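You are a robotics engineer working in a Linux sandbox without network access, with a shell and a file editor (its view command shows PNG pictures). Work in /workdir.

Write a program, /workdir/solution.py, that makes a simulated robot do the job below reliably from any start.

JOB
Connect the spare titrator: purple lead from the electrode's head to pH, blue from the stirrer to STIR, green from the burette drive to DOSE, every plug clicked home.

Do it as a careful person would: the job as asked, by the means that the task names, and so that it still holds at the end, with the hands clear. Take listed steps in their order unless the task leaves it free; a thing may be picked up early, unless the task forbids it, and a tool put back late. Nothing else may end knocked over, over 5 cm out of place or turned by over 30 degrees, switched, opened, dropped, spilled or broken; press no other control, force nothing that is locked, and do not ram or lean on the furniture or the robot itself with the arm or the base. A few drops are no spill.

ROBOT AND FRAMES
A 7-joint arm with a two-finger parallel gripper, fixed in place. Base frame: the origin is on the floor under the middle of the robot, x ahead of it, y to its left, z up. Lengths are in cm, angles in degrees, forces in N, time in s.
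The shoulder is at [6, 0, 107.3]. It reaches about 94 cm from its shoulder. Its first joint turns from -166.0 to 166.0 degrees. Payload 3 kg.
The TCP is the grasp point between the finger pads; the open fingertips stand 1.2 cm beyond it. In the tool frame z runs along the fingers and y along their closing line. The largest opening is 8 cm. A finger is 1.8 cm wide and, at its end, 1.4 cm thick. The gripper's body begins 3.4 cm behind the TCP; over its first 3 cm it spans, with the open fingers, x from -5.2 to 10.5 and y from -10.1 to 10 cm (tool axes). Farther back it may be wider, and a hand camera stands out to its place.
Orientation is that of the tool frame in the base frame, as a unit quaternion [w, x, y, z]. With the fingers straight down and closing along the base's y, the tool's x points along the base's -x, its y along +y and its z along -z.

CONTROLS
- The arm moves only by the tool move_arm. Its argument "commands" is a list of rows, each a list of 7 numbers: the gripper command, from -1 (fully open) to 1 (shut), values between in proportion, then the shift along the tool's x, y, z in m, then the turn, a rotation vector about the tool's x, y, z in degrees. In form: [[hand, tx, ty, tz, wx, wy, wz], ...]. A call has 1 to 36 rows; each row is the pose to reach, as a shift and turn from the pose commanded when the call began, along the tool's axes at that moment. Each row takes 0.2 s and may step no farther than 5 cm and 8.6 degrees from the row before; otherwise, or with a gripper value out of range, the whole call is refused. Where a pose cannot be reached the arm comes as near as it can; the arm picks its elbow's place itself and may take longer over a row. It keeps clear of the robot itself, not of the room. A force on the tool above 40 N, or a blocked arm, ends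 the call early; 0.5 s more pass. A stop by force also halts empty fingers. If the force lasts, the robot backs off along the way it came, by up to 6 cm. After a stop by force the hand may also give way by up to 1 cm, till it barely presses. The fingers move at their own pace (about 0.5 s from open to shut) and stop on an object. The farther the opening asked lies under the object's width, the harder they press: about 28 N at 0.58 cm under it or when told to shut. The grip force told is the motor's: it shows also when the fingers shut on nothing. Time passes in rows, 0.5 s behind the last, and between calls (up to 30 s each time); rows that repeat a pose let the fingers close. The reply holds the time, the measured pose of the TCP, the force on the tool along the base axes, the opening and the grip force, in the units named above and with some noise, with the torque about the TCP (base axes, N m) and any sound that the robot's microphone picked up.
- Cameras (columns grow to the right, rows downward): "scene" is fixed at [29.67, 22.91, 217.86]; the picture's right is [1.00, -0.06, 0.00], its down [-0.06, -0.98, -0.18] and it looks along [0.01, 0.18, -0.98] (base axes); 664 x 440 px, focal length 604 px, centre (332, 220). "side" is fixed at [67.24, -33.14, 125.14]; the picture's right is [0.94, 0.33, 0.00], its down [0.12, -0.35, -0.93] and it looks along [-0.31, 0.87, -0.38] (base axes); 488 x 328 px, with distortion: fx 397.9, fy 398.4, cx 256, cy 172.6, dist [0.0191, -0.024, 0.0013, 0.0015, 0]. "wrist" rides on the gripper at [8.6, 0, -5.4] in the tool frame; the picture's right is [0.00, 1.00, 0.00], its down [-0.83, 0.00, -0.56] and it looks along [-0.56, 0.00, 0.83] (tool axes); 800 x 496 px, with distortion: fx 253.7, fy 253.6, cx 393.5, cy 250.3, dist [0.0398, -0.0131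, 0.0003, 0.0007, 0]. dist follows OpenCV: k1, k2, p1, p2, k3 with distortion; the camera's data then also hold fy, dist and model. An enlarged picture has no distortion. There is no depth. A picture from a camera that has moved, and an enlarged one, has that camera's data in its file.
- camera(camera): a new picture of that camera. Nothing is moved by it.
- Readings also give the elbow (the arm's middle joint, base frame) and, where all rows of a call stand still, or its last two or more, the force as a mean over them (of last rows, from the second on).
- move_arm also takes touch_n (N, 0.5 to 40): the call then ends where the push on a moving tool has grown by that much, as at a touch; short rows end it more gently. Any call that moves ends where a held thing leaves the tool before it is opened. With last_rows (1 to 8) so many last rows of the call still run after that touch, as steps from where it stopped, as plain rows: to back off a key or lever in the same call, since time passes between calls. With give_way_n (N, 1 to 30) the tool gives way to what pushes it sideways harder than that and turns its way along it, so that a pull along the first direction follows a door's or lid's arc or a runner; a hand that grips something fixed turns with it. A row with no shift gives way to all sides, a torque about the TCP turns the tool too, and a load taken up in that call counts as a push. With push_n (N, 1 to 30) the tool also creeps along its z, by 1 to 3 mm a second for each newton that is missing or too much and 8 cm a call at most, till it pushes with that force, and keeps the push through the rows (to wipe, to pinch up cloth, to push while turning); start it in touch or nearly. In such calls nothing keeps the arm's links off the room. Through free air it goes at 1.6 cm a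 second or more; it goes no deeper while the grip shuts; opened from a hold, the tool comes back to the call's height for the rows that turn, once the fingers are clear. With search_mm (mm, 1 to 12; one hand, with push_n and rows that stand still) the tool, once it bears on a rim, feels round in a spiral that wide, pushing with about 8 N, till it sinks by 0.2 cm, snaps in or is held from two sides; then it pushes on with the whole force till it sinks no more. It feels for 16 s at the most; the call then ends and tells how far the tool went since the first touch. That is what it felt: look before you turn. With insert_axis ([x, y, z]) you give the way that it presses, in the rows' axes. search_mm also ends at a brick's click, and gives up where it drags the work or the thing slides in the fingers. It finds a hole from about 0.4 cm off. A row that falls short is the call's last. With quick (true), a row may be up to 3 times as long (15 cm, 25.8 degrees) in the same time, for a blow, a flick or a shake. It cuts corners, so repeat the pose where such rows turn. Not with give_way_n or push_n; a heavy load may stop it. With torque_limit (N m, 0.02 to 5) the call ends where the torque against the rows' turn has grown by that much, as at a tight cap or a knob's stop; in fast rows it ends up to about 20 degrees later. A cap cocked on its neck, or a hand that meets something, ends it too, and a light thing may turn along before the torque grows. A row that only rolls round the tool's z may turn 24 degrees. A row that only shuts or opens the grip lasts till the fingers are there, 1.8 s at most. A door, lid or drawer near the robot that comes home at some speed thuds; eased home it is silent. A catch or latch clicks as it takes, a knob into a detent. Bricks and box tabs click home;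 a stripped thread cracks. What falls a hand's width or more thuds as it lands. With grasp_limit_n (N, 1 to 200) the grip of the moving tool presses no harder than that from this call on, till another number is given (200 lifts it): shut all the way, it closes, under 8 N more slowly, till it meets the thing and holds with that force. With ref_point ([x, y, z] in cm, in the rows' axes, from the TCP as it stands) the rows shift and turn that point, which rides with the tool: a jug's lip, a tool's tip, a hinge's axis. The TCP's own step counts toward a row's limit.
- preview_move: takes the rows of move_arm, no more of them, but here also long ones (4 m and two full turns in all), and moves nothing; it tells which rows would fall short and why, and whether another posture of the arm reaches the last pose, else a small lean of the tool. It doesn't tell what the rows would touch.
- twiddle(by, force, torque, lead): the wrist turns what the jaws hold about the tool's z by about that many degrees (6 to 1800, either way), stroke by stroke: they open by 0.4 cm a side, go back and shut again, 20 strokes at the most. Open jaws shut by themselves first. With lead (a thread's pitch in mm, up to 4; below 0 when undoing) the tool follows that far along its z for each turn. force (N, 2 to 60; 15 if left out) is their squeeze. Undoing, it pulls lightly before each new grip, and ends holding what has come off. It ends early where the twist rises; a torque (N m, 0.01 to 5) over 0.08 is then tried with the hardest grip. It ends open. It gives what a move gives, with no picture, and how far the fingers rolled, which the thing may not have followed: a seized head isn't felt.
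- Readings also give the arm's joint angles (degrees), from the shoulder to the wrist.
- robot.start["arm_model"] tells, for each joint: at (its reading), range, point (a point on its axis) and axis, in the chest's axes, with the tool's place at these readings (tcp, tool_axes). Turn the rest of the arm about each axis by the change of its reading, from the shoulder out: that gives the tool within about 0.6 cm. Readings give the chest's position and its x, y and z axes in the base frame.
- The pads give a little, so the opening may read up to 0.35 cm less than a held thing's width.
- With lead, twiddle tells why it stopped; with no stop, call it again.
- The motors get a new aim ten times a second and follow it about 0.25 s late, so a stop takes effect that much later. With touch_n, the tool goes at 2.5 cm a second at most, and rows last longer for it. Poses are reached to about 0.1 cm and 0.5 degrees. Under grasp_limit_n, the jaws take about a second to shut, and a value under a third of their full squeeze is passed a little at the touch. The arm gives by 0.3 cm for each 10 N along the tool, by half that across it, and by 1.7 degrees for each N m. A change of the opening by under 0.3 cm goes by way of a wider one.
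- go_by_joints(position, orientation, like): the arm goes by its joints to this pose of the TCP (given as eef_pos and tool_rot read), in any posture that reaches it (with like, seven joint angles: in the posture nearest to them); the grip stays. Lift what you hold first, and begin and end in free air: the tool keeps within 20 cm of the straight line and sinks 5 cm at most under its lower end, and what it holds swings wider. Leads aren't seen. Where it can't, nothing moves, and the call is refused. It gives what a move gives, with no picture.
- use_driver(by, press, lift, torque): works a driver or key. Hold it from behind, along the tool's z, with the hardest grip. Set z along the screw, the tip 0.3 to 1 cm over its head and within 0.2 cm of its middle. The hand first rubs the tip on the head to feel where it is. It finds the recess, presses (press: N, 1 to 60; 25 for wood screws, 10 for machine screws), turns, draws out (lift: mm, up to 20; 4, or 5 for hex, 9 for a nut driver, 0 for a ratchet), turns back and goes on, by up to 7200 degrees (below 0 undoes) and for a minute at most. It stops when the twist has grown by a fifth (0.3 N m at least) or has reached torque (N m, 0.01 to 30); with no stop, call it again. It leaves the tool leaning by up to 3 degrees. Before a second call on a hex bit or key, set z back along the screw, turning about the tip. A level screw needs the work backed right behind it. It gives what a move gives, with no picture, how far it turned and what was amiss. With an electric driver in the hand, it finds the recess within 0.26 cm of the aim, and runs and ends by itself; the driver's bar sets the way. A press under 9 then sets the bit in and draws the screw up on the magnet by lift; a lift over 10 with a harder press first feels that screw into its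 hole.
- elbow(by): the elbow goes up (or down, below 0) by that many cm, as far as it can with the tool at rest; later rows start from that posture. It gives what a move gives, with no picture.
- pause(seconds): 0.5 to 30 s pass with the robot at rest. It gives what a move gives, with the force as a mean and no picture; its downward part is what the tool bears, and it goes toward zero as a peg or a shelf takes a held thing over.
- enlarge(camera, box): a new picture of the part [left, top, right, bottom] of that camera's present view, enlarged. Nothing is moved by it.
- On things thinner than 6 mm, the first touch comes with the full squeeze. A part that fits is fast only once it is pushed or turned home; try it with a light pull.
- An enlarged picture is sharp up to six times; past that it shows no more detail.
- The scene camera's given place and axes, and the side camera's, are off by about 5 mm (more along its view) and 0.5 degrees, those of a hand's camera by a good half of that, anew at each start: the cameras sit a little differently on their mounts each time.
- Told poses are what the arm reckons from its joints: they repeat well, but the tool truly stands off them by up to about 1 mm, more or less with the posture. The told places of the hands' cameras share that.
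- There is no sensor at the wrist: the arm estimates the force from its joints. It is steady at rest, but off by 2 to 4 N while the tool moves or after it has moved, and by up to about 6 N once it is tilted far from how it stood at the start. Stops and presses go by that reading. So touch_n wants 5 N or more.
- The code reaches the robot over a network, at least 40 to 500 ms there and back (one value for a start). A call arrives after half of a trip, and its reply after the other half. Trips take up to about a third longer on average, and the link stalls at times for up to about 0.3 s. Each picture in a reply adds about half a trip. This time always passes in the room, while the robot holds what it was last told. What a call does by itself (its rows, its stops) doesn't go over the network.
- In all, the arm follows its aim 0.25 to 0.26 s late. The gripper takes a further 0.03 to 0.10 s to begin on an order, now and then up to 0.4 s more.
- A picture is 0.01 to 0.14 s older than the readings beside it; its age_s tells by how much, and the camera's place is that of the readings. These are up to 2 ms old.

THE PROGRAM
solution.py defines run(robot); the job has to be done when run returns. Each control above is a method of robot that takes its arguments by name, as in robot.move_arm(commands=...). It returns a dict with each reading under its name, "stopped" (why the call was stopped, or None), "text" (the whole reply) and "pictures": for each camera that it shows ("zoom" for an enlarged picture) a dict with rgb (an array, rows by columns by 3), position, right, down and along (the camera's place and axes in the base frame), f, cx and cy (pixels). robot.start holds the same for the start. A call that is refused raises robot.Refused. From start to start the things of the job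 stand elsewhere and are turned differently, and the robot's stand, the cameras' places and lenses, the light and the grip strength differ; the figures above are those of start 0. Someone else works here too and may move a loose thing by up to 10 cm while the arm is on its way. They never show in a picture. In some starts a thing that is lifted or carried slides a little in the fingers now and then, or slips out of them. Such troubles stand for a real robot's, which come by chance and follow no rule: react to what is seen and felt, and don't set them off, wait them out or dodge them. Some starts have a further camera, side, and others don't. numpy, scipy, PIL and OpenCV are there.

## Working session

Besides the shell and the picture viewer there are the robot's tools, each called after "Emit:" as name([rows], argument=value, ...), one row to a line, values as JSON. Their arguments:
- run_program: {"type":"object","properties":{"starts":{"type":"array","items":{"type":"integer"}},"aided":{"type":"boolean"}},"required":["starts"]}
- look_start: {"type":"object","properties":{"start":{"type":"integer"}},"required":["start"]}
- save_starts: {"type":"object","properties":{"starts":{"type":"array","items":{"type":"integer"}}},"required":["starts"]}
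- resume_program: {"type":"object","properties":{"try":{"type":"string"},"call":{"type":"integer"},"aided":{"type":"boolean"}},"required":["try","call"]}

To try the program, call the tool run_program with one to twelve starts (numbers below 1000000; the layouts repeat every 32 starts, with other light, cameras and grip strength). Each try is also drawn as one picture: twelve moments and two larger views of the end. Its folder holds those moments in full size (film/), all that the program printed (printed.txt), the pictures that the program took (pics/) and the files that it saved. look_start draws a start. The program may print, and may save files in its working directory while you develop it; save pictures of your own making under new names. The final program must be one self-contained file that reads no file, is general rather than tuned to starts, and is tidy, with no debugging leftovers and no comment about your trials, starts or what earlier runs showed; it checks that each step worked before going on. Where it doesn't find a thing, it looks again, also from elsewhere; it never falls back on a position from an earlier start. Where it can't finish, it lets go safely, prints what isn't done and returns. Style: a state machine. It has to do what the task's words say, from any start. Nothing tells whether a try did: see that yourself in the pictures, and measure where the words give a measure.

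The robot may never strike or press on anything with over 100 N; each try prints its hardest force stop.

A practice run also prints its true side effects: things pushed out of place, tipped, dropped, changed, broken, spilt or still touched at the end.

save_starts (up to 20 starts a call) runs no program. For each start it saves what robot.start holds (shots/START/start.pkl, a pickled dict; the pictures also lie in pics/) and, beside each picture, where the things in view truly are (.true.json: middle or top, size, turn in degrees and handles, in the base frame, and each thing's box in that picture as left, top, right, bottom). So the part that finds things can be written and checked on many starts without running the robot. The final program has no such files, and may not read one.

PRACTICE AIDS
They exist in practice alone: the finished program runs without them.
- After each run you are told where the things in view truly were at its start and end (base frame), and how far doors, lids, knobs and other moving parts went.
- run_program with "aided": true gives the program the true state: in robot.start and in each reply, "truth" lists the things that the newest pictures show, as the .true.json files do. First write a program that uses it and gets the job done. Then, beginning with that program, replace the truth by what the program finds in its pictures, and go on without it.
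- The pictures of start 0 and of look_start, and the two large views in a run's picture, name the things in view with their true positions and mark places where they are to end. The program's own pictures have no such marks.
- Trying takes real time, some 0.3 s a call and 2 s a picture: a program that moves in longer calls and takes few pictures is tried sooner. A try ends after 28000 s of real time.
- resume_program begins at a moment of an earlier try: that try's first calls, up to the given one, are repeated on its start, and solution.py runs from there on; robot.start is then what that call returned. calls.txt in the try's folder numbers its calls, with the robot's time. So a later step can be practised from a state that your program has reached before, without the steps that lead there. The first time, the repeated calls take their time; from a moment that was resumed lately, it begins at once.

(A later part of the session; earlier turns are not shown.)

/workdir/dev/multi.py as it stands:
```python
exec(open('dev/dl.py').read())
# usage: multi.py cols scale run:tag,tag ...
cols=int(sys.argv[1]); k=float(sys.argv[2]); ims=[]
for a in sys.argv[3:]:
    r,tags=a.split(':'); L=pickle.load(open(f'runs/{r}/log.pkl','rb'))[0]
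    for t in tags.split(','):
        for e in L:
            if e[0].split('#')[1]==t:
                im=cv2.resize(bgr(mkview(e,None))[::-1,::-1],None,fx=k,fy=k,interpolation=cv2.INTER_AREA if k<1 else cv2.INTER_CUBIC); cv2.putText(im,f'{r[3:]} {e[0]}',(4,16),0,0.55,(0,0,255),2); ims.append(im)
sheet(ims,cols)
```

```bash
cd /workdir; cat dev/tr.sh; dev/tr.sh 075_start258 98 312 170
```

```text
#!/bin/bash
# usage: tr.sh run from to
awk -v a=$2 -v b=$3 '{ if (match($0,/[#@][0-9]+/)) n=substr($0,RSTART+1,RLENGTH-1)+0; if (n>=a && n<=b) print }' /workdir/runs/$1/trace.txt | cut -c1-${4:-150}
   #98 t148 move 2 u22.49 v-4.28 z21.62 h179 F [3, 2, 0] w 2.74 [42, 42, 36, 97, -127, 42, -58]   
   #99 t150 move 2 u22.57 v1.20 z22.00 h180 F [1, 3, -1] w 2.74 [42, 34, 38, 108, -126, 44, -52]   
choose @99 the electrode's head 
check @99 the electrode's head 
   #100 t155 move 22 u22.52 v8.92 z26.68 h22 F [2, -2, -1] w 2.74 [39, 37, 48, 86, -30, 78, 25]   
   #101 t156 move 3 u22.41 v9.97 z26.99 h-0 F [0, -1, -2] w 2.74 [34, 29, 48, 99, -24, 63, 45]   
     refit_socket [0.01, -0.01, -0.02] [0.0, 0.0, 0.0]
     fit_seated_plug purple [-0.02, 0.0, 0.0] [-4.3, 0.5, -0.1]
choose @102 the electrode's head 
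locate @102 the stirrer 
   #103 t158 move 2 u14.00 v9.97 z27.03 h0 F [-1, 0, 0] w 2.74 [22, 21, 51, 109, -19, 59, 36]   
measure @104 the stirrer blue u5.75 v15.97 z0.64 h185
   #105 t163 move 21 u5.84 v14.49 z19.63 h155 F [-1, 0, 1] w 3.14 [-10, 39, 77, 123, -41, 59, -110]   
     fit_lying_plug u5.76 v16.09 z0.64 h184 dip 0.0 seen 0.98
grasp @106 the stirrer 
   #107 t165 move 4 u5.96 v14.73 z3.98 h154 F [-1, -1, 1] w 3.14 [4, 54, 56, 119, -52, 49, -106]   
     fit_lying_plug u5.75 v15.97 z0.86 h183 dip 2.0 seen 0.80
   #109 t167 move 1 u5.78 v13.59 z2.85 h153 F [-1, -1, -2] w 3.14 [6, 55, 54, 116, -53, 49, -106]   
   #110 t169 move 7 u5.93 v13.47 z1.70 h153 F [0, -1, 1] w 3.14 [7, 56, 53, 116, -54, 48, -105]   
   #111 t172 move 2 u5.93 v13.47 z1.72 h153 F [0, 0, 1] w 1.34 [7, 56, 53, 116, -54, 48, -105]   
   #112 t173 move 2 u5.93 v13.48 z1.72 h153 F [-1, 0, 0] w 1.24 [7, 56, 53, 116, -54, 48, -105]   
lift @112 the stirrer 
   #113 t174 move 2 u6.00 v13.55 z3.72 h153 F [0, -1, 0] w 1.24 [5, 54, 55, 117, -52, 49, -105]   
lay_down @113 the stirrer 
     plan_spot blue u5.75 v15.97 z0.86 h183 -> u9.33 v16.48 z0.65 h90
   #114 t177 move 14 u6.41 v16.35 z3.46 h90 F [-1, 0, -2] w 1.24 [10, 43, 45, 129, -48, 26, -43]   
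   #115 t178 move 1 u6.47 v16.37 z2.84 h89 F [0, -2, 1] w 1.24 [11, 43, 44, 129, -50, 25, -42]   
   #116 t180 move 7 u6.52 v16.30 z2.56 h89 F [0, 1, 5] w 1.24 [12, 44, 43, 128, -50, 24, -41]  stopped in row 4: the force on the tool changed by as much a 
   #117 t181 move 2 u6.46 v16.42 z2.49 h89 F [1, 0, 1] w 2.76 [12, 44, 43, 129, -50, 24, -41]   
   #118 t183 move 4 u6.46 v16.44 z7.51 h89 F [0, 0, -1] w 2.76 [5, 38, 52, 131, -43, 29, -46]   
locate @118 the stirrer 
   #119 t186 move 16 u6.46 v9.88 z26.96 h-0 F [0, 0, 0] w 2.76 [8, 18, 57, 114, -18, 57, 29]   
measure @120 the stirrer blue u4.43 v23.55 z0.64 h-145
   #121 t191 move 15 u5.22 v22.33 z19.64 h-114 F [0, -1, 2] w 3.16 [-23, -21, 89, 140, 25, 47, 116]   
     fit_lying_plug u4.25 v23.53 z0.65 h-144 dip 0.0 seen 0.98
grasp @122 the stirrer 
   #123 t193 move 4 u5.21 v23.10 z3.94 h-114 F [-1, 0, 0] w 3.16 [-50, -43, 125, 136, 50, 38, 103]   
     fit_lying_plug u4.28 v23.59 z0.88 h-145 dip -5.0 seen 0.73
   #125 t195 move 1 u5.27 v22.25 z2.91 h-114 F [-1, 0, 0] w 3.16 [-53, -45, 127, 134, 52, 39, 102]   
   #126 t197 move 7 u5.26 v22.18 z1.66 h-115 F [1, 0, 0] w 3.16 [-55, -46, 129, 133, 54, 38, 102]   
   #127 t199 move 2 u5.26 v22.21 z1.67 h-115 F [0, 0, -1] w 1.36 [-55, -46, 129, 133, 54, 38, 102]   
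   #128 t200 move 2 u5.26 v22.21 z1.67 h-115 F [0, 0, -1] w 1.24 [-55, -46, 129, 133, 54, 38, 102]   
lift @128 the stirrer 
   #129 t201 move 2 u5.23 v22.18 z3.71 h-115 F [-1, -1, 0] w 1.24 [-52, -44, 125, 134, 51, 40, 103]   
lay_down @129 the stirrer 
     plan_spot blue u4.28 v23.59 z0.88 h-145 -> u0.64 v16.37 z0.65 h-90
   #130 t203 move 8 u2.80 v16.40 z3.49 h-90 F [-1, 2, 0] w 1.24 [-63, -45, 130, 128, 47, 34, 78]   
   #131 t204 move 1 u2.73 v16.37 z2.74 h-90 F [0, -1, 2] w 1.24 [-64, -46, 131, 127, 48, 34, 78]   
   #132 t206 move 7 u2.77 v16.36 z2.24 h-90 F [0, 0, 3] w 1.24 [-64, -47, 132, 127, 48, 34, 77]  stopped in row 4: the force on the tool changed by as much a 
   #133 t207 move 2 u2.72 v16.44 z2.26 h-90 F [0, 0, 1] w 2.76 [-64, -47, 132, 127, 48, 34, 77]   
   #134 t208 move 4 u2.68 v16.42 z7.20 h-90 F [0, -1, -1] w 2.76 [-58, -42, 124, 129, 44, 38, 79]   
locate @134 the stirrer 
   #135 t212 move 16 u2.69 v9.92 z27.04 h0 F [-1, -1, 0] w 2.76 [-64, -17, 119, 116, 18, 57, 1]   
measure @136 the stirrer blue u6.11 v17.76 z0.65 h157
   #137 t218 move 21 u5.54 v16.34 z19.63 h157 F [0, 0, -2] w 1.84 [-77, -11, 138, 129, 14, 48, -150]   
     fit_lying_plug u6.34 v18.39 z0.65 h157 dip -0.1 seen 0.51
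grasp @138 the stirrer 
   #139 t220 move 4 u5.70 v17.96 z4.20 h157 F [0, -2, -1] w 1.84 [-81, -33, 146, 126, 41, 40, -170]   
     fit_lying_plug u6.23 v18.27 z1.10 h157 dip -6.8 seen 0.88
   #141 t222 move 1 u5.57 v16.62 z3.16 h157 F [0, -1, -1] w 1.84 [-80, -38, 144, 123, 45, 42, -172]   
   #142 t224 move 7 u5.53 v16.66 z1.90 h157 F [0, -1, 0] w 1.84 [-81, -39, 145, 123, 46, 41, -173]   
   #143 t225 move 2 u5.57 v16.69 z1.89 h157 F [-1, -3, 1] w 1.24 [-81, -39, 145, 123, 46, 41, -173]   
lift @143 the stirrer 
   #144 t226 move 2 u5.54 v16.75 z3.87 h157 F [-1, -1, -2] w 1.24 [-80, -36, 143, 124, 44, 43, -172]   
lay_down @144 the stirrer 
     plan_spot blue u6.23 v18.27 z1.10 h157 -> u9.15 v15.89 z0.65 h90
   #145 t230 move 14 u7.43 v15.92 z3.48 h90 F [1, -2, 1] w 1.24 [-73, -39, 140, 126, 65, 37, -120]   
   #146 t230 move 1 u7.51 v15.84 z2.70 h90 F [0, -2, 1] w 1.24 [-74, -40, 140, 125, 66, 36, -120]   
   #147 t232 move 7 u7.42 v15.87 z1.85 h90 F [0, -1, 5] w 1.24 [-75, -41, 141, 124, 68, 36, -121]   
   #148 t235 move 2 u7.41 v15.86 z1.86 h90 F [1, 0, 0] w 2.84 [-75, -41, 141, 124, 68, 36, -121]   
   #149 t236 move 4 u7.40 v15.94 z6.55 h90 F [-1, -1, -1] w 2.84 [-70, -35, 135, 127, 61, 38, -116]   
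locate @149 the stirrer 
   #150 t240 move 16 u7.40 v9.91 z27.04 h-1 F [-2, 0, 1] w 2.84 [-49, -37, 101, 112, 40, 66, -8]   
measure @151 the stirrer blue u8.93 v17.07 z0.65 h115
   #152 t245 move 17 u7.63 v16.36 z19.62 h115 F [1, -1, -1] w 1.92 [-56, -16, 118, 129, 28, 46, -116]   
     fit_lying_plug u8.89 v17.12 z0.65 h115 dip -0.0 seen 0.57
grasp @153 the stirrer 
   #154 t247 move 4 u7.29 v17.54 z4.23 h115 F [-1, -1, 0] w 1.92 [-75, -35, 141, 127, 56, 39, -138]   
     fit_lying_plug u8.90 v17.07 z0.68 h115 dip 0.6 seen 0.90
   #156 t248 move 1 u7.38 v16.33 z2.94 h115 F [-1, 0, 0] w 1.92 [-77, -38, 143, 124, 58, 38, -139]   
   #157 t250 move 7 u7.36 v16.40 z1.76 h115 F [0, -1, 0] w 1.92 [-78, -40, 144, 124, 59, 38, -140]   
   #158 t252 move 2 u7.35 v16.39 z1.76 h115 F [1, 0, 0] w 1.2 [-78, -40, 144, 124, 59, 39, -140]   
lift @158 the stirrer 
   #159 t253 move 2 u7.37 v16.38 z3.72 h115 F [1, -1, 0] w 1.2 [-77, -37, 142, 125, 57, 40, -138]   
lay_down @159 the stirrer 
     plan_spot blue u8.90 v17.07 z0.68 h115 -> u11.04 v16.43 z0.65 h90
   #160 t255 move 6 u9.31 v16.46 z3.70 h90 F [0, -1, 0] w 1.2 [-72, -38, 140, 126, 64, 36, -117]   
   #161 t256 move 1 u9.36 v16.37 z3.05 h90 F [0, 0, 0] w 1.2 [-73, -39, 141, 125, 66, 36, -117]   
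   #162 t258 move 7 u9.35 v16.49 z1.90 h90 F [0, -1, 0] w 1.2 [-74, -40, 143, 124, 67, 35, -118]   
   #163 t259 move 2 u9.36 v16.49 z1.86 h90 F [1, 0, 0] w 2.8 [-74, -40, 143, 124, 67, 35, -118]   
   #164 t260 move 4 u9.38 v16.60 z6.86 h90 F [-2, -1, -1] w 2.8 [-69, -34, 137, 128, 60, 38, -113]   
locate @164 the stirrer 
   #165 t264 move 16 u9.47 v10.00 z27.01 h-0 F [0, 1, -1] w 2.8 [-50, -34, 105, 111, 37, 65, -4]   
measure @166 the stirrer blue u4.79 v20.17 z0.65 h209
   #167 t270 move 20 u6.31 v16.86 z23.10 h161 F [0, -1, 0] w 1.92 [-60, -7, 122, 129, 10, 51, -150]   
   #168 t272 move 7 u5.55 v18.78 z19.61 h209 F [0, -2, 1] w 1.92 [-61, -9, 124, 133, 9, 48, -197]   
     fit_lying_plug u4.72 v20.15 z0.65 h209 dip 0.1 seen 0.61
grasp @169 the stirrer 
   #170 t274 move 4 u5.62 v19.72 z4.23 h209 F [1, 1, 0] w 1.92 [-79, -32, 146, 130, 28, 37, -209]   
     fit_lying_plug u4.79 v20.13 z0.72 h210 dip 3.8 seen 0.88
   #172 t275 move 1 u5.59 v18.64 z2.96 h209 F [-1, -1, -1] w 1.92 [-83, -34, 150, 127, 27, 36, -209]   
   #173 t277 move 7 u5.66 v18.60 z1.75 h210 F [-1, -1, 0] w 1.92 [-85, -35, 152, 127, 27, 35, -209]   
   #174 t278 move 2 u5.68 v18.59 z1.75 h210 F [-1, -1, 2] w 1.24 [-84, -35, 151, 127, 27, 35, -209]   
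lift @174 the stirrer 
   #175 t279 move 2 u5.70 v18.70 z3.70 h210 F [-1, -2, 1] w 1.24 [-83, -32, 149, 128, 25, 36, -208]   
lay_down @175 the stirrer 
     plan_spot blue u4.79 v20.13 z0.72 h210 -> u5.03 v15.83 z0.65 h90
   #176 t285 move 24 u3.18 v15.78 z3.69 h90 F [-1, 0, -1] w 1.24 [-77, -38, 138, 127, 65, 37, -124]   
   #177 t286 move 1 u3.30 v15.75 z2.99 h90 F [1, 0, 1] w 1.24 [-77, -39, 139, 127, 66, 37, -124]   
   #178 t288 move 7 u3.22 v15.84 z1.78 h90 F [1, 0, 0] w 1.24 [-78, -40, 140, 126, 67, 37, -126]   
   #179 t289 move 2 u3.22 v15.84 z1.79 h90 F [1, 0, 1] w 2.84 [-78, -40, 140, 126, 67, 37, -126]   
   #180 t291 move 4 u3.21 v15.85 z6.80 h90 F [0, -1, -1] w 2.84 [-73, -34, 134, 129, 60, 39, -120]   
locate @180 the stirrer 
   #181 t295 move 16 u3.25 v10.07 z26.99 h0 F [0, 0, 1] w 2.84 [-50, -33, 100, 115, 37, 64, -12]   
measure @182 the stirrer blue u9.51 v18.13 z0.65 h132
   #183 t300 move 19 u8.31 v17.09 z19.65 h132 F [0, 1, -1] w 1.92 [-57, -15, 121, 129, 24, 48, -129]   
     fit_lying_plug u9.47 v18.17 z0.66 h132 dip -0.1 seen 0.84
grasp @184 the stirrer 
   #185 t302 move 4 u8.31 v18.05 z4.23 h117 F [1, -2, 1] w 2.44 [-74, -35, 141, 128, 57, 38, -139]   
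     fit_lying_plug u9.46 v18.18 z0.69 h132 dip -0.6 seen 0.88
   #187 t303 move 1 u8.22 v17.02 z2.91 h117 F [0, -1, 0] w 2.44 [-76, -38, 142, 125, 58, 39, -140]   
   #188 t305 move 7 u8.19 v17.06 z1.69 h117 F [0, -1, -1] w 2.44 [-77, -40, 144, 124, 60, 39, -142]   
   #189 t308 move 2 u8.21 v17.06 z1.71 h117 F [0, -1, -1] w 1.34 [-77, -40, 144, 124, 60, 39, -142]   
   #190 t309 move 2 u8.21 v17.06 z1.71 h117 F [0, -1, -1] w 1.24 [-77, -40, 144, 124, 60, 39, -142]   
lift @190 the stirrer 
   #191 t310 move 2 u8.10 v17.09 z3.73 h117 F [1, 0, -1] w 1.24 [-75, -37, 141, 126, 57, 40, -140]   
lay_down @191 the stirrer 
     plan_spot blue u9.46 v18.18 z0.69 h132 -> u11.85 v16.18 z0.65 h90
   #192 t312 move 6 u10.04 v16.18 z3.67 h90 F [0, 0, 0] w 1.24 [-72, -38, 141, 125, 65, 36, -117]   
   #193 t312 move 1 u9.94 v16.09 z2.99 h90 F [1, -1, 1] w 1.24 [-72, -40, 141, 124, 65, 36, -116]   
   #194 t315 move 7 u9.97 v16.33 z1.77 h90 F [-2, 0, 0] w 1.24 [-74, -41, 143, 124, 68, 35, -119]   
   #195 t316 move 2 u9.97 v16.33 z1.77 h90 F [-2, -1, 1] w 2.76 [-74, -41, 143, 124, 68, 35, -119]   
   #196 t317 move 4 u9.97 v16.30 z6.78 h90 F [0, 1, -1] w 2.76 [-70, -34, 138, 127, 60, 37, -113]   
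locate @196 the stirrer 
   #197 t321 move 16 u10.04 v9.92 z26.91 h-0 F [0, 1, -2] w 2.76 [-50, -35, 105, 110, 38, 65, -4]   
   #199 t323 move 2 u9.01 v10.02 z27.04 h0 F [-2, 1, -1] w 2.76 [-49, -34, 104, 111, 38, 65, -6]   
   #201 t326 move 6 u27.97 v9.96 z26.91 h0 F [-1, 0, 0] w 2.76 [-53, -46, 115, 89, 42, 73, 11]   
   #203 t330 move 10 u-8.97 v9.99 z26.92 h0 F [0, 0, 1] w 2.76 [-59, -29, 99, 119, 33, 61, -22]   
   #205 t332 move 4 u-25.98 v10.03 z26.97 h-0 F [1, 1, 0] w 2.76 [-83, -30, 105, 114, 33, 62, -38]   
choose @206 the stirrer 
locate @206 STIR 
   #207 t335 move 4 u-14.06 v10.04 z27.02 h0 F [-1, -2, -1] w 2.76 [-65, -28, 100, 119, 32, 60, -26]   
measure @208 STIR blue u5.79 v14.44 z0.65 h-48
   #209 t338 move 7 u6.96 v15.47 z19.62 h-48 F [-1, 0, 1] w 1.84 [-37, -46, 97, 127, 52, 56, 34]   
     fit_lying_plug u5.97 v14.83 z0.65 h-50 dip 0.0 seen 0.33
     fit_raised_plug u6.36 v15.14 z1.40 h-52 dip 2.0 seen 0.38
locate @210 STIR 
   #211 t342 move 7 u6.95 v9.98 z27.10 h0 F [-2, -1, 0] w 1.84 [-50, -33, 103, 113, 36, 64, -8]   
measure @212 STIR blue u5.29 v14.25 z0.65 h-50
   #213 t345 move 9 u6.41 v15.20 z19.60 h-50 F [1, -1, -1] w 1.84 [-38, -45, 98, 127, 52, 55, 35]   
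     fit_lying_plug u5.02 v14.16 z0.65 h-52 dip 0.0 seen 0.31
     fit_raised_plug u5.27 v14.31 z1.07 h-52 dip 11.6 seen 0.36
locate @214 STIR 
   #215 t349 move 9 u6.40 v9.98 z26.98 h0 F [-1, -1, 0] w 1.84 [-50, -33, 103, 113, 36, 64, -8]   
measure @216 STIR blue u5.21 v14.39 z0.65 h-54
   #217 t352 move 9 u6.53 v15.19 z19.61 h-55 F [0, 0, 2] w 1.84 [-38, -46, 98, 126, 51, 57, 40]   
     fit_lying_plug u5.02 v14.18 z0.65 h-53 dip -0.0 seen 0.30
     fit_raised_plug u5.72 v14.68 z3.50 h-53 dip -18.5 seen 0.36
locate @218 STIR 
   #219 t356 move 9 u6.53 v10.06 z27.04 h0 F [-2, -2, 0] w 1.84 [-50, -32, 103, 114, 36, 63, -8]   
measure @220 STIR blue u5.20 v14.38 z0.65 h-55
   #221 t360 move 9 u6.35 v15.31 z19.60 h-55 F [0, 0, 1] w 1.84 [-38, -46, 98, 127, 51, 56, 41]   
     fit_lying_plug u5.01 v14.17 z0.65 h-53 dip -0.0 seen 0.32
     fit_raised_plug u5.40 v14.30 z0.99 h-51 dip 18.2 seen 0.33
locate @222 STIR 
   #223 t364 move 9 u6.36 v9.95 z27.03 h1 F [-2, 0, -1] w 1.84 [-51, -32, 104, 113, 35, 63, -8]   
measure @224 STIR blue u5.21 v14.34 z0.65 h-53
   #225 t367 move 9 u6.45 v15.26 z19.68 h-54 F [-1, -1, 0] w 1.84 [-38, -45, 98, 127, 50, 56, 39]   
     fit_lying_plug u5.06 v14.14 z0.65 h-51 dip -0.0 seen 0.30
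     fit_raised_plug u5.40 v14.30 z0.23 h-50 dip 24.2 seen 0.44
locate @226 STIR 
   #227 t371 move 9 u6.57 v9.95 z27.02 h0 F [1, 1, 0] w 1.84 [-50, -32, 104, 113, 35, 63, -7]   
measure @228 STIR blue u5.23 v14.28 z0.65 h-52
   #229 t374 move 9 u6.34 v15.20 z19.59 h-52 F [-1, 1, 1] w 1.84 [-38, -44, 98, 127, 50, 56, 38]   
     fit_lying_plug u5.06 v14.10 z0.65 h-51 dip 0.0 seen 0.32
     fit_raised_plug u5.42 v14.42 z0.52 h-51 dip 25.4 seen 0.38
locate @230 STIR 
   #231 t378 move 9 u6.37 v10.03 z27.01 h0 F [-2, -1, -2] w 1.84 [-51, -31, 104, 114, 35, 63, -7]   
measure @232 STIR blue u5.21 v14.33 z0.65 h-53
   #233 t381 move 9 u6.36 v15.21 z19.63 h-53 F [0, 0, 1] w 1.84 [-38, -44, 98, 127, 49, 55, 40]   
     fit_lying_plug u5.02 v14.19 z0.65 h-53 dip -0.1 seen 0.29
     fit_raised_plug u5.45 v14.51 z2.51 h-54 dip -8.9 seen 0.33
locate @234 STIR 
   #235 t385 move 9 u6.45 v10.00 z27.02 h0 F [1, -1, 0] w 1.84 [-51, -31, 105, 113, 34, 63, -6]   
measure @236 STIR blue u5.22 v14.31 z0.65 h-52
   #237 t388 move 9 u6.34 v15.23 z19.57 h-53 F [0, -1, 2] w 1.84 [-38, -44, 98, 127, 49, 54, 39]   
     fit_lying_plug u5.05 v14.17 z0.65 h-52 dip 0.0 seen 0.33
     fit_raised_plug u5.24 v14.42 z1.81 h-52 dip -24.0 seen 0.38
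locate @238 STIR 
choose @238 STIR 
locate @238 the stirrer 
   #239 t392 move 9 u6.44 v10.02 z27.09 h0 F [0, -2, 0] w 1.84 [-51, -31, 104, 114, 34, 62, -6]   
     plan_tow blue from [-19.5  10.6] len 8.0 -> NONE
   #241 t394 move 2 u8.92 v9.96 z26.95 h-0 F [1, -1, 0] w 1.84 [-51, -32, 106, 111, 35, 64, -4]   
     plan_tow blue from [-19.4  10.6] len 8.0 -> NONE
   #243 t396 move 4 u-9.04 v9.96 z26.98 h0 F [-1, 1, 0] w 1.84 [-60, -27, 100, 119, 31, 60, -21]   
     plan_tow blue from [-19.3  11.3] len 8.5 -> NONE
   #245 t400 move 10 u28.11 v9.86 z26.85 h-0 F [0, -1, 0] w 1.84 [-54, -44, 117, 89, 40, 72, 12]   
     plan_tow blue from [-19.5  10.1] len 8.0 -> NONE
   #247 t404 move 12 u-26.01 v10.12 z26.87 h-0 F [1, 0, 0] w 1.84 [-84, -28, 106, 114, 31, 61, -37]   
     plan_tow blue from [-19.2  11.9] len 8.5 -> NONE
choose @248 the stirrer 
locate @248 STIR 
   #249 t407 move 4 u-14.06 v10.03 z27.03 h0 F [0, 0, 1] w 1.84 [-65, -26, 100, 119, 30, 59, -25]   
measure @250 STIR blue u5.70 v14.36 z0.65 h-49
   #251 t411 move 9 u6.90 v15.36 z19.76 h-49 F [-1, 0, 0] w 1.84 [-38, -44, 98, 127, 49, 55, 36]   
     fit_lying_plug u5.64 v14.60 z0.65 h-51 dip 0.0 seen 0.33
     fit_raised_plug u5.92 v15.72 z2.83 h-68 dip 16.1 seen 0.34
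locate @252 STIR 
   #253 t414 move 9 u6.84 v10.04 z26.90 h0 F [-1, -2, -1] w 1.84 [-51, -31, 105, 113, 35, 63, -6]   
measure @254 STIR blue u5.32 v14.27 z0.65 h-51
   #255 t418 move 9 u6.45 v15.18 z19.68 h-51 F [1, 0, 0] w 1.84 [-38, -43, 99, 127, 49, 54, 37]   
     fit_lying_plug u5.53 v14.55 z0.65 h-53 dip -0.0 seen 0.31
     fit_raised_plug u6.28 v15.07 z3.22 h-51 dip -10.1 seen 0.32
locate @256 STIR 
   #257 t422 move 9 u6.51 v9.96 z27.00 h0 F [-1, 1, 0] w 1.84 [-51, -31, 105, 113, 34, 63, -6]   
measure @258 STIR blue u5.17 v14.35 z0.65 h-55
   #259 t425 move 9 u6.42 v15.23 z19.58 h-54 F [1, 0, 2] w 1.84 [-38, -43, 99, 127, 49, 54, 41]   
     fit_lying_plug u5.07 v14.22 z0.64 h-53 dip 0.1 seen 0.32
     fit_raised_plug u5.31 v14.46 z2.03 h-54 dip -26.6 seen 0.32
locate @260 STIR 
   #261 t429 move 9 u6.39 v10.01 z27.08 h0 F [0, 0, -1] w 1.84 [-51, -30, 105, 114, 34, 62, -6]   
measure @262 STIR blue u5.24 v14.29 z0.65 h-52
   #263 t432 move 9 u6.46 v15.22 z19.57 h-52 F [0, 0, 0] w 1.84 [-38, -43, 99, 127, 48, 54, 39]   
     fit_lying_plug u5.04 v14.15 z0.65 h-52 dip 0.0 seen 0.33
     fit_raised_plug u5.25 v14.38 z1.68 h-54 dip -0.6 seen 0.33
locate @264 STIR 
   #265 t436 move 9 u6.44 v10.02 z27.03 h0 F [1, 0, -1] w 1.84 [-52, -30, 106, 114, 33, 62, -6]   
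measure @266 STIR blue u5.23 v14.36 z0.65 h-54
   #267 t440 move 9 u6.42 v15.21 z19.63 h-54 F [0, 0, -1] w 1.84 [-38, -43, 99, 127, 48, 54, 41]   
     fit_lying_plug u5.00 v14.16 z0.65 h-53 dip -0.1 seen 0.36
grasp @268 STIR 
   #269 t441 move 4 u7.04 v16.69 z3.99 h-53 F [0, 2, -1] w 1.84 [-39, -66, 120, 129, 59, 28, 50]   
     fit_lying_plug u5.02 v14.00 z0.31 h-48 dip 2.8 seen 0.28
     fit_raised_plug u5.52 v14.40 z1.63 h-50 dip -2.5 seen 0.31
   #271 t445 move 1 u7.14 v15.76 z2.67 h-52 F [-2, 0, 1] w 1.84 [-41, -67, 122, 127, 59, 28, 50]   
   #272 t447 move 7 u7.02 v15.75 z1.59 h-52 F [1, -1, 1] w 1.84 [-43, -67, 123, 126, 60, 27, 49]   
   #273 t448 move 2 u7.02 v15.74 z1.60 h-52 F [0, 1, 0] w 0.32 [-43, -67, 123, 126, 60, 27, 49]   
fumble @273 STIR 
   #274 t451 move 2 u5.93 v15.84 z1.77 h-52 F [0, -1, 3] w 2.74 [-44, -66, 124, 127, 62, 26, 47] thud  
   #275 t452 move 2 u5.93 v15.87 z6.57 h-52 F [0, 0, 0] w 2.76 [-39, -63, 117, 130, 58, 29, 47]   
locate @275 STIR 
   #276 t456 move 12 u6.10 v9.92 z26.95 h1 F [-1, 0, -1] w 2.76 [-61, -20, 118, 115, 21, 58, 2]   
measure @277 STIR green u22.54 v18.53 z0.64 h57
   #278 t459 move 9 u21.26 v19.18 z19.58 h57 F [0, 0, 0] w 2.26 [-54, -17, 132, 126, 22, 40, -38]   
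     fit_lying_plug u22.52 v18.52 z0.64 h57 dip 0.3 seen 0.94
grasp @279 STIR 
   #280 t461 move 4 u21.04 v20.54 z3.93 h57 F [1, -1, 1] w 2.26 [-60, -38, 144, 125, 64, 26, -69]   
     fit_lying_plug u22.51 v18.49 z0.58 h57 dip 1.6 seen 0.94
   #282 t462 move 1 u21.15 v19.40 z2.65 h57 F [-1, -1, -1] w 2.26 [-61, -42, 144, 122, 66, 27, -70]   
   #283 t464 move 7 u21.10 v19.48 z1.45 h57 F [-1, 0, 0] w 2.26 [-59, -44, 143, 121, 71, 28, -74]   
   #284 t465 move 2 u21.10 v19.48 z1.45 h57 F [-1, 0, -1] w 1.6 [-59, -44, 143, 121, 71, 28, -74]   
lift @284 STIR 
   #285 t466 move 2 u21.09 v19.49 z3.38 h57 F [0, -2, 0] w 1.6 [-57, -42, 140, 123, 69, 29, -72]   
lay_down @285 STIR 
     plan_spot green u22.51 v18.49 z0.58 h57 -> u22.51 v15.49 z0.65 h57
   #286 t468 move 4 u21.07 v16.36 z3.54 h57 F [0, -1, 0] w 1.6 [-60, -45, 140, 118, 67, 32, -71]   
   #287 t469 move 1 u21.11 v16.58 z2.87 h57 F [1, -1, 1] w 1.6 [-60, -46, 140, 118, 68, 31, -72]   
   #288 t471 move 7 u21.13 v16.43 z1.63 h57 F [0, -1, 0] w 1.6 [-61, -47, 141, 116, 69, 31, -73]   
   #289 t472 move 2 u21.13 v16.43 z1.64 h57 F [0, 0, 0] w 3.2 [-61, -47, 141, 116, 69, 31, -73]   
   #290 t474 move 4 u21.12 v16.51 z6.62 h57 F [1, 1, 0] w 3.2 [-57, -42, 136, 120, 63, 34, -68]   
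locate @290 STIR 
   #291 t477 move 12 u13.98 v9.99 z26.96 h-0 F [0, 0, 1] w 3.2 [-48, -39, 105, 107, 41, 68, -2]   
measure @292 STIR blue u9.89 v20.11 z0.65 h151
   #293 t482 move 21 u9.15 v18.82 z19.67 h151 F [-1, -1, -1] w 1.9 [-56, -12, 122, 131, 20, 48, -144]   
     fit_lying_plug u9.88 v20.14 z0.65 h152 dip -0.1 seen 0.57
grasp @294 STIR 
   #295 t484 move 4 u8.64 v18.80 z4.01 h152 F [1, -1, -1] w 1.9 [-84, -41, 143, 115, 48, 66, -169]   
     fit_lying_plug u9.84 v20.13 z0.68 h152 dip 2.3 seen 0.96
   #297 t485 move 1 u8.55 v17.82 z2.86 h152 F [-1, -2, -1] w 1.9 [-84, -43, 143, 114, 49, 64, -169]   
   #298 t488 move 7 u8.65 v17.87 z1.67 h152 F [0, 0, -1] w 1.9 [-82, -46, 141, 113, 53, 65, -172]   
   #299 t489 move 2 u8.66 v17.87 z1.68 h152 F [1, 1, -2] w 1.24 [-82, -46, 141, 113, 53, 65, -172]   
lift @299 STIR 
   #300 t490 move 2 u8.66 v17.89 z3.58 h152 F [1, -2, -2] w 1.24 [-80, -43, 140, 114, 51, 66, -170]   
carry @300 STIR 
   #301 t496 move 26 u-0.11 v4.87 z10.10 h-0 F [1, 1, 1] w 1.24 [-69, -47, 130, 119, 93, 18, -54]   
aim @301 STIR 
     fit_held_plug [0.09, 0.04, 0.0] [0.0, -0.2, 0.2]
     refit_socket [-0.0, -0.09, -0.09] [0.0, 0.0, 0.0]
   #304 t498 move 4 u-0.07 v4.45 z5.71 h-0 F [1, 0, 0] w 1.24 [-73, -53, 134, 114, 104, 18, -62]   
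insert @304 STIR 
   #305 t500 move 5 u-0.06 v3.37 z5.75 h-0 F [-4, -1, 3] w 1.24 [-73, -55, 133, 112, 103, 18, -60]   
   #306 t501 move 1 u-0.06 v3.37 z5.77 h-0 F [-4, -1, 1] w 1.24 [-73, -54, 133, 112, 102, 18, -60]   
   #307 t504 move 13 u-0.09 v2.62 z5.78 h-0 F [-3, -1, 1] w 1.24 [-74, -55, 133, 111, 101, 19, -58] snap stopped in row 13: the force on the tool changed by as much  
release @307 STIR 
   #308 t506 move 2 u-0.09 v2.62 z5.78 h0 F [2, 0, 0] w 2.84 [-74, -55, 133, 111, 101, 19, -59]   
   #309 t507 move 2 u-0.03 v3.10 z11.34 h0 F [1, 1, -1] w 2.84 [-69, -49, 128, 116, 92, 20, -52]   
choose @309 STIR 
check @309 STIR 
   #310 t509 move 7 u-9.04 v4.12 z27.02 h-0 F [-1, -1, 0] w 2.84 [-72, -41, 105, 105, 42, 69, -25]   
     refit_socket [-0.01, -0.05, -0.12] [0.0, 0.0, 0.0]
     fit_seated_plug blue [-0.01, -0.02, -0.0] [14.4, -0.4, 0.1]
choose @311 STIR 
locate @311 the burette drive 
   #312 t510 move 2 u-9.09 v9.89 z26.91 h-0 F [1, 0, 0] w 2.84 [-58, -36, 96, 118, 40, 64, -26]   
```

View /workdir/runs/075_start258/film.png

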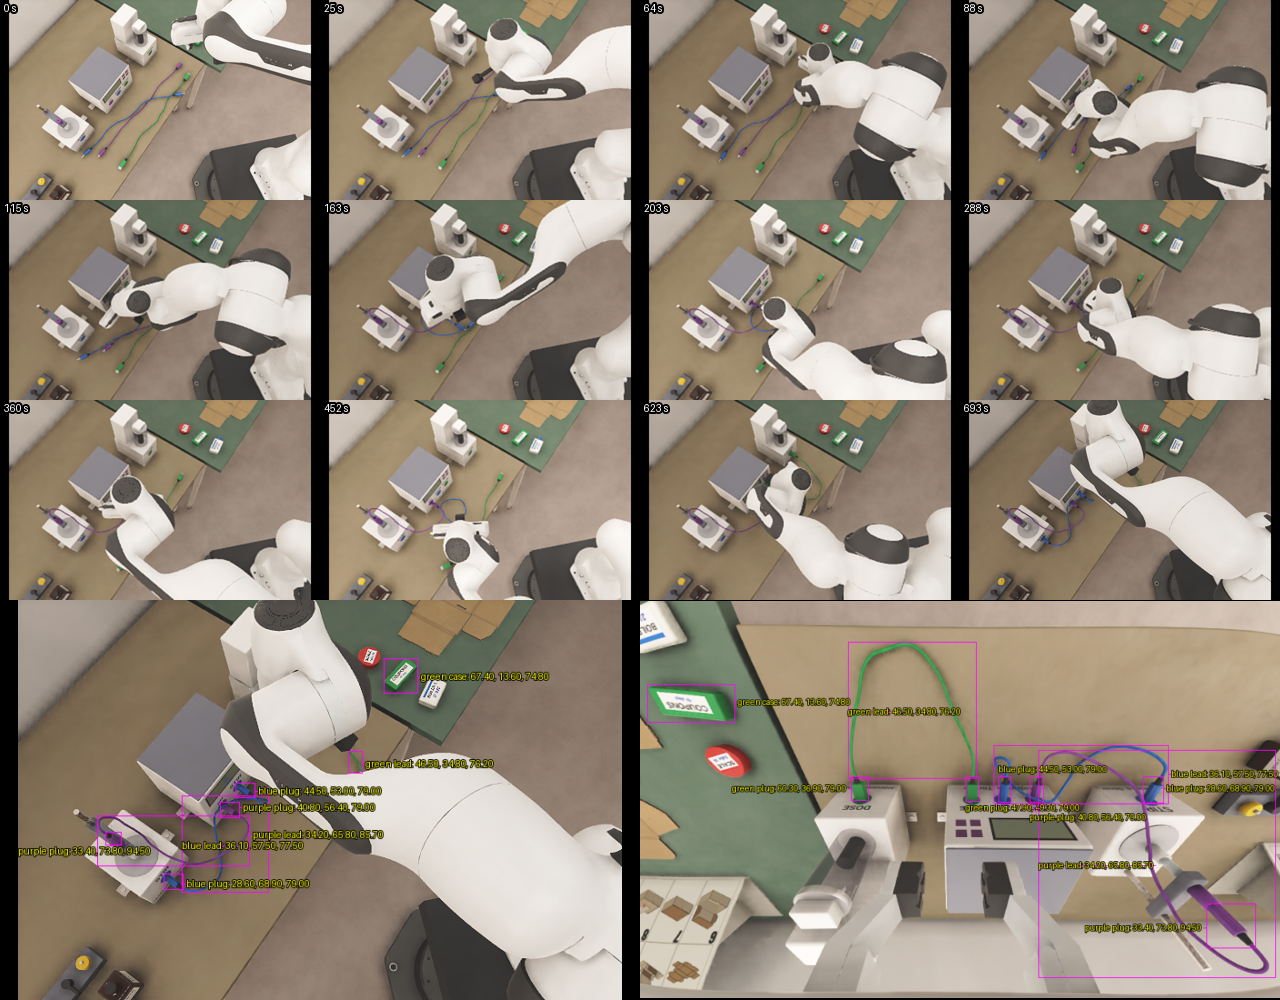

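```bash
cd /workdir; python3 dev/multi.py 3 0.55 075_start258:104,120,136,151,166,182,198,208,210
```

```text
(no output)
```

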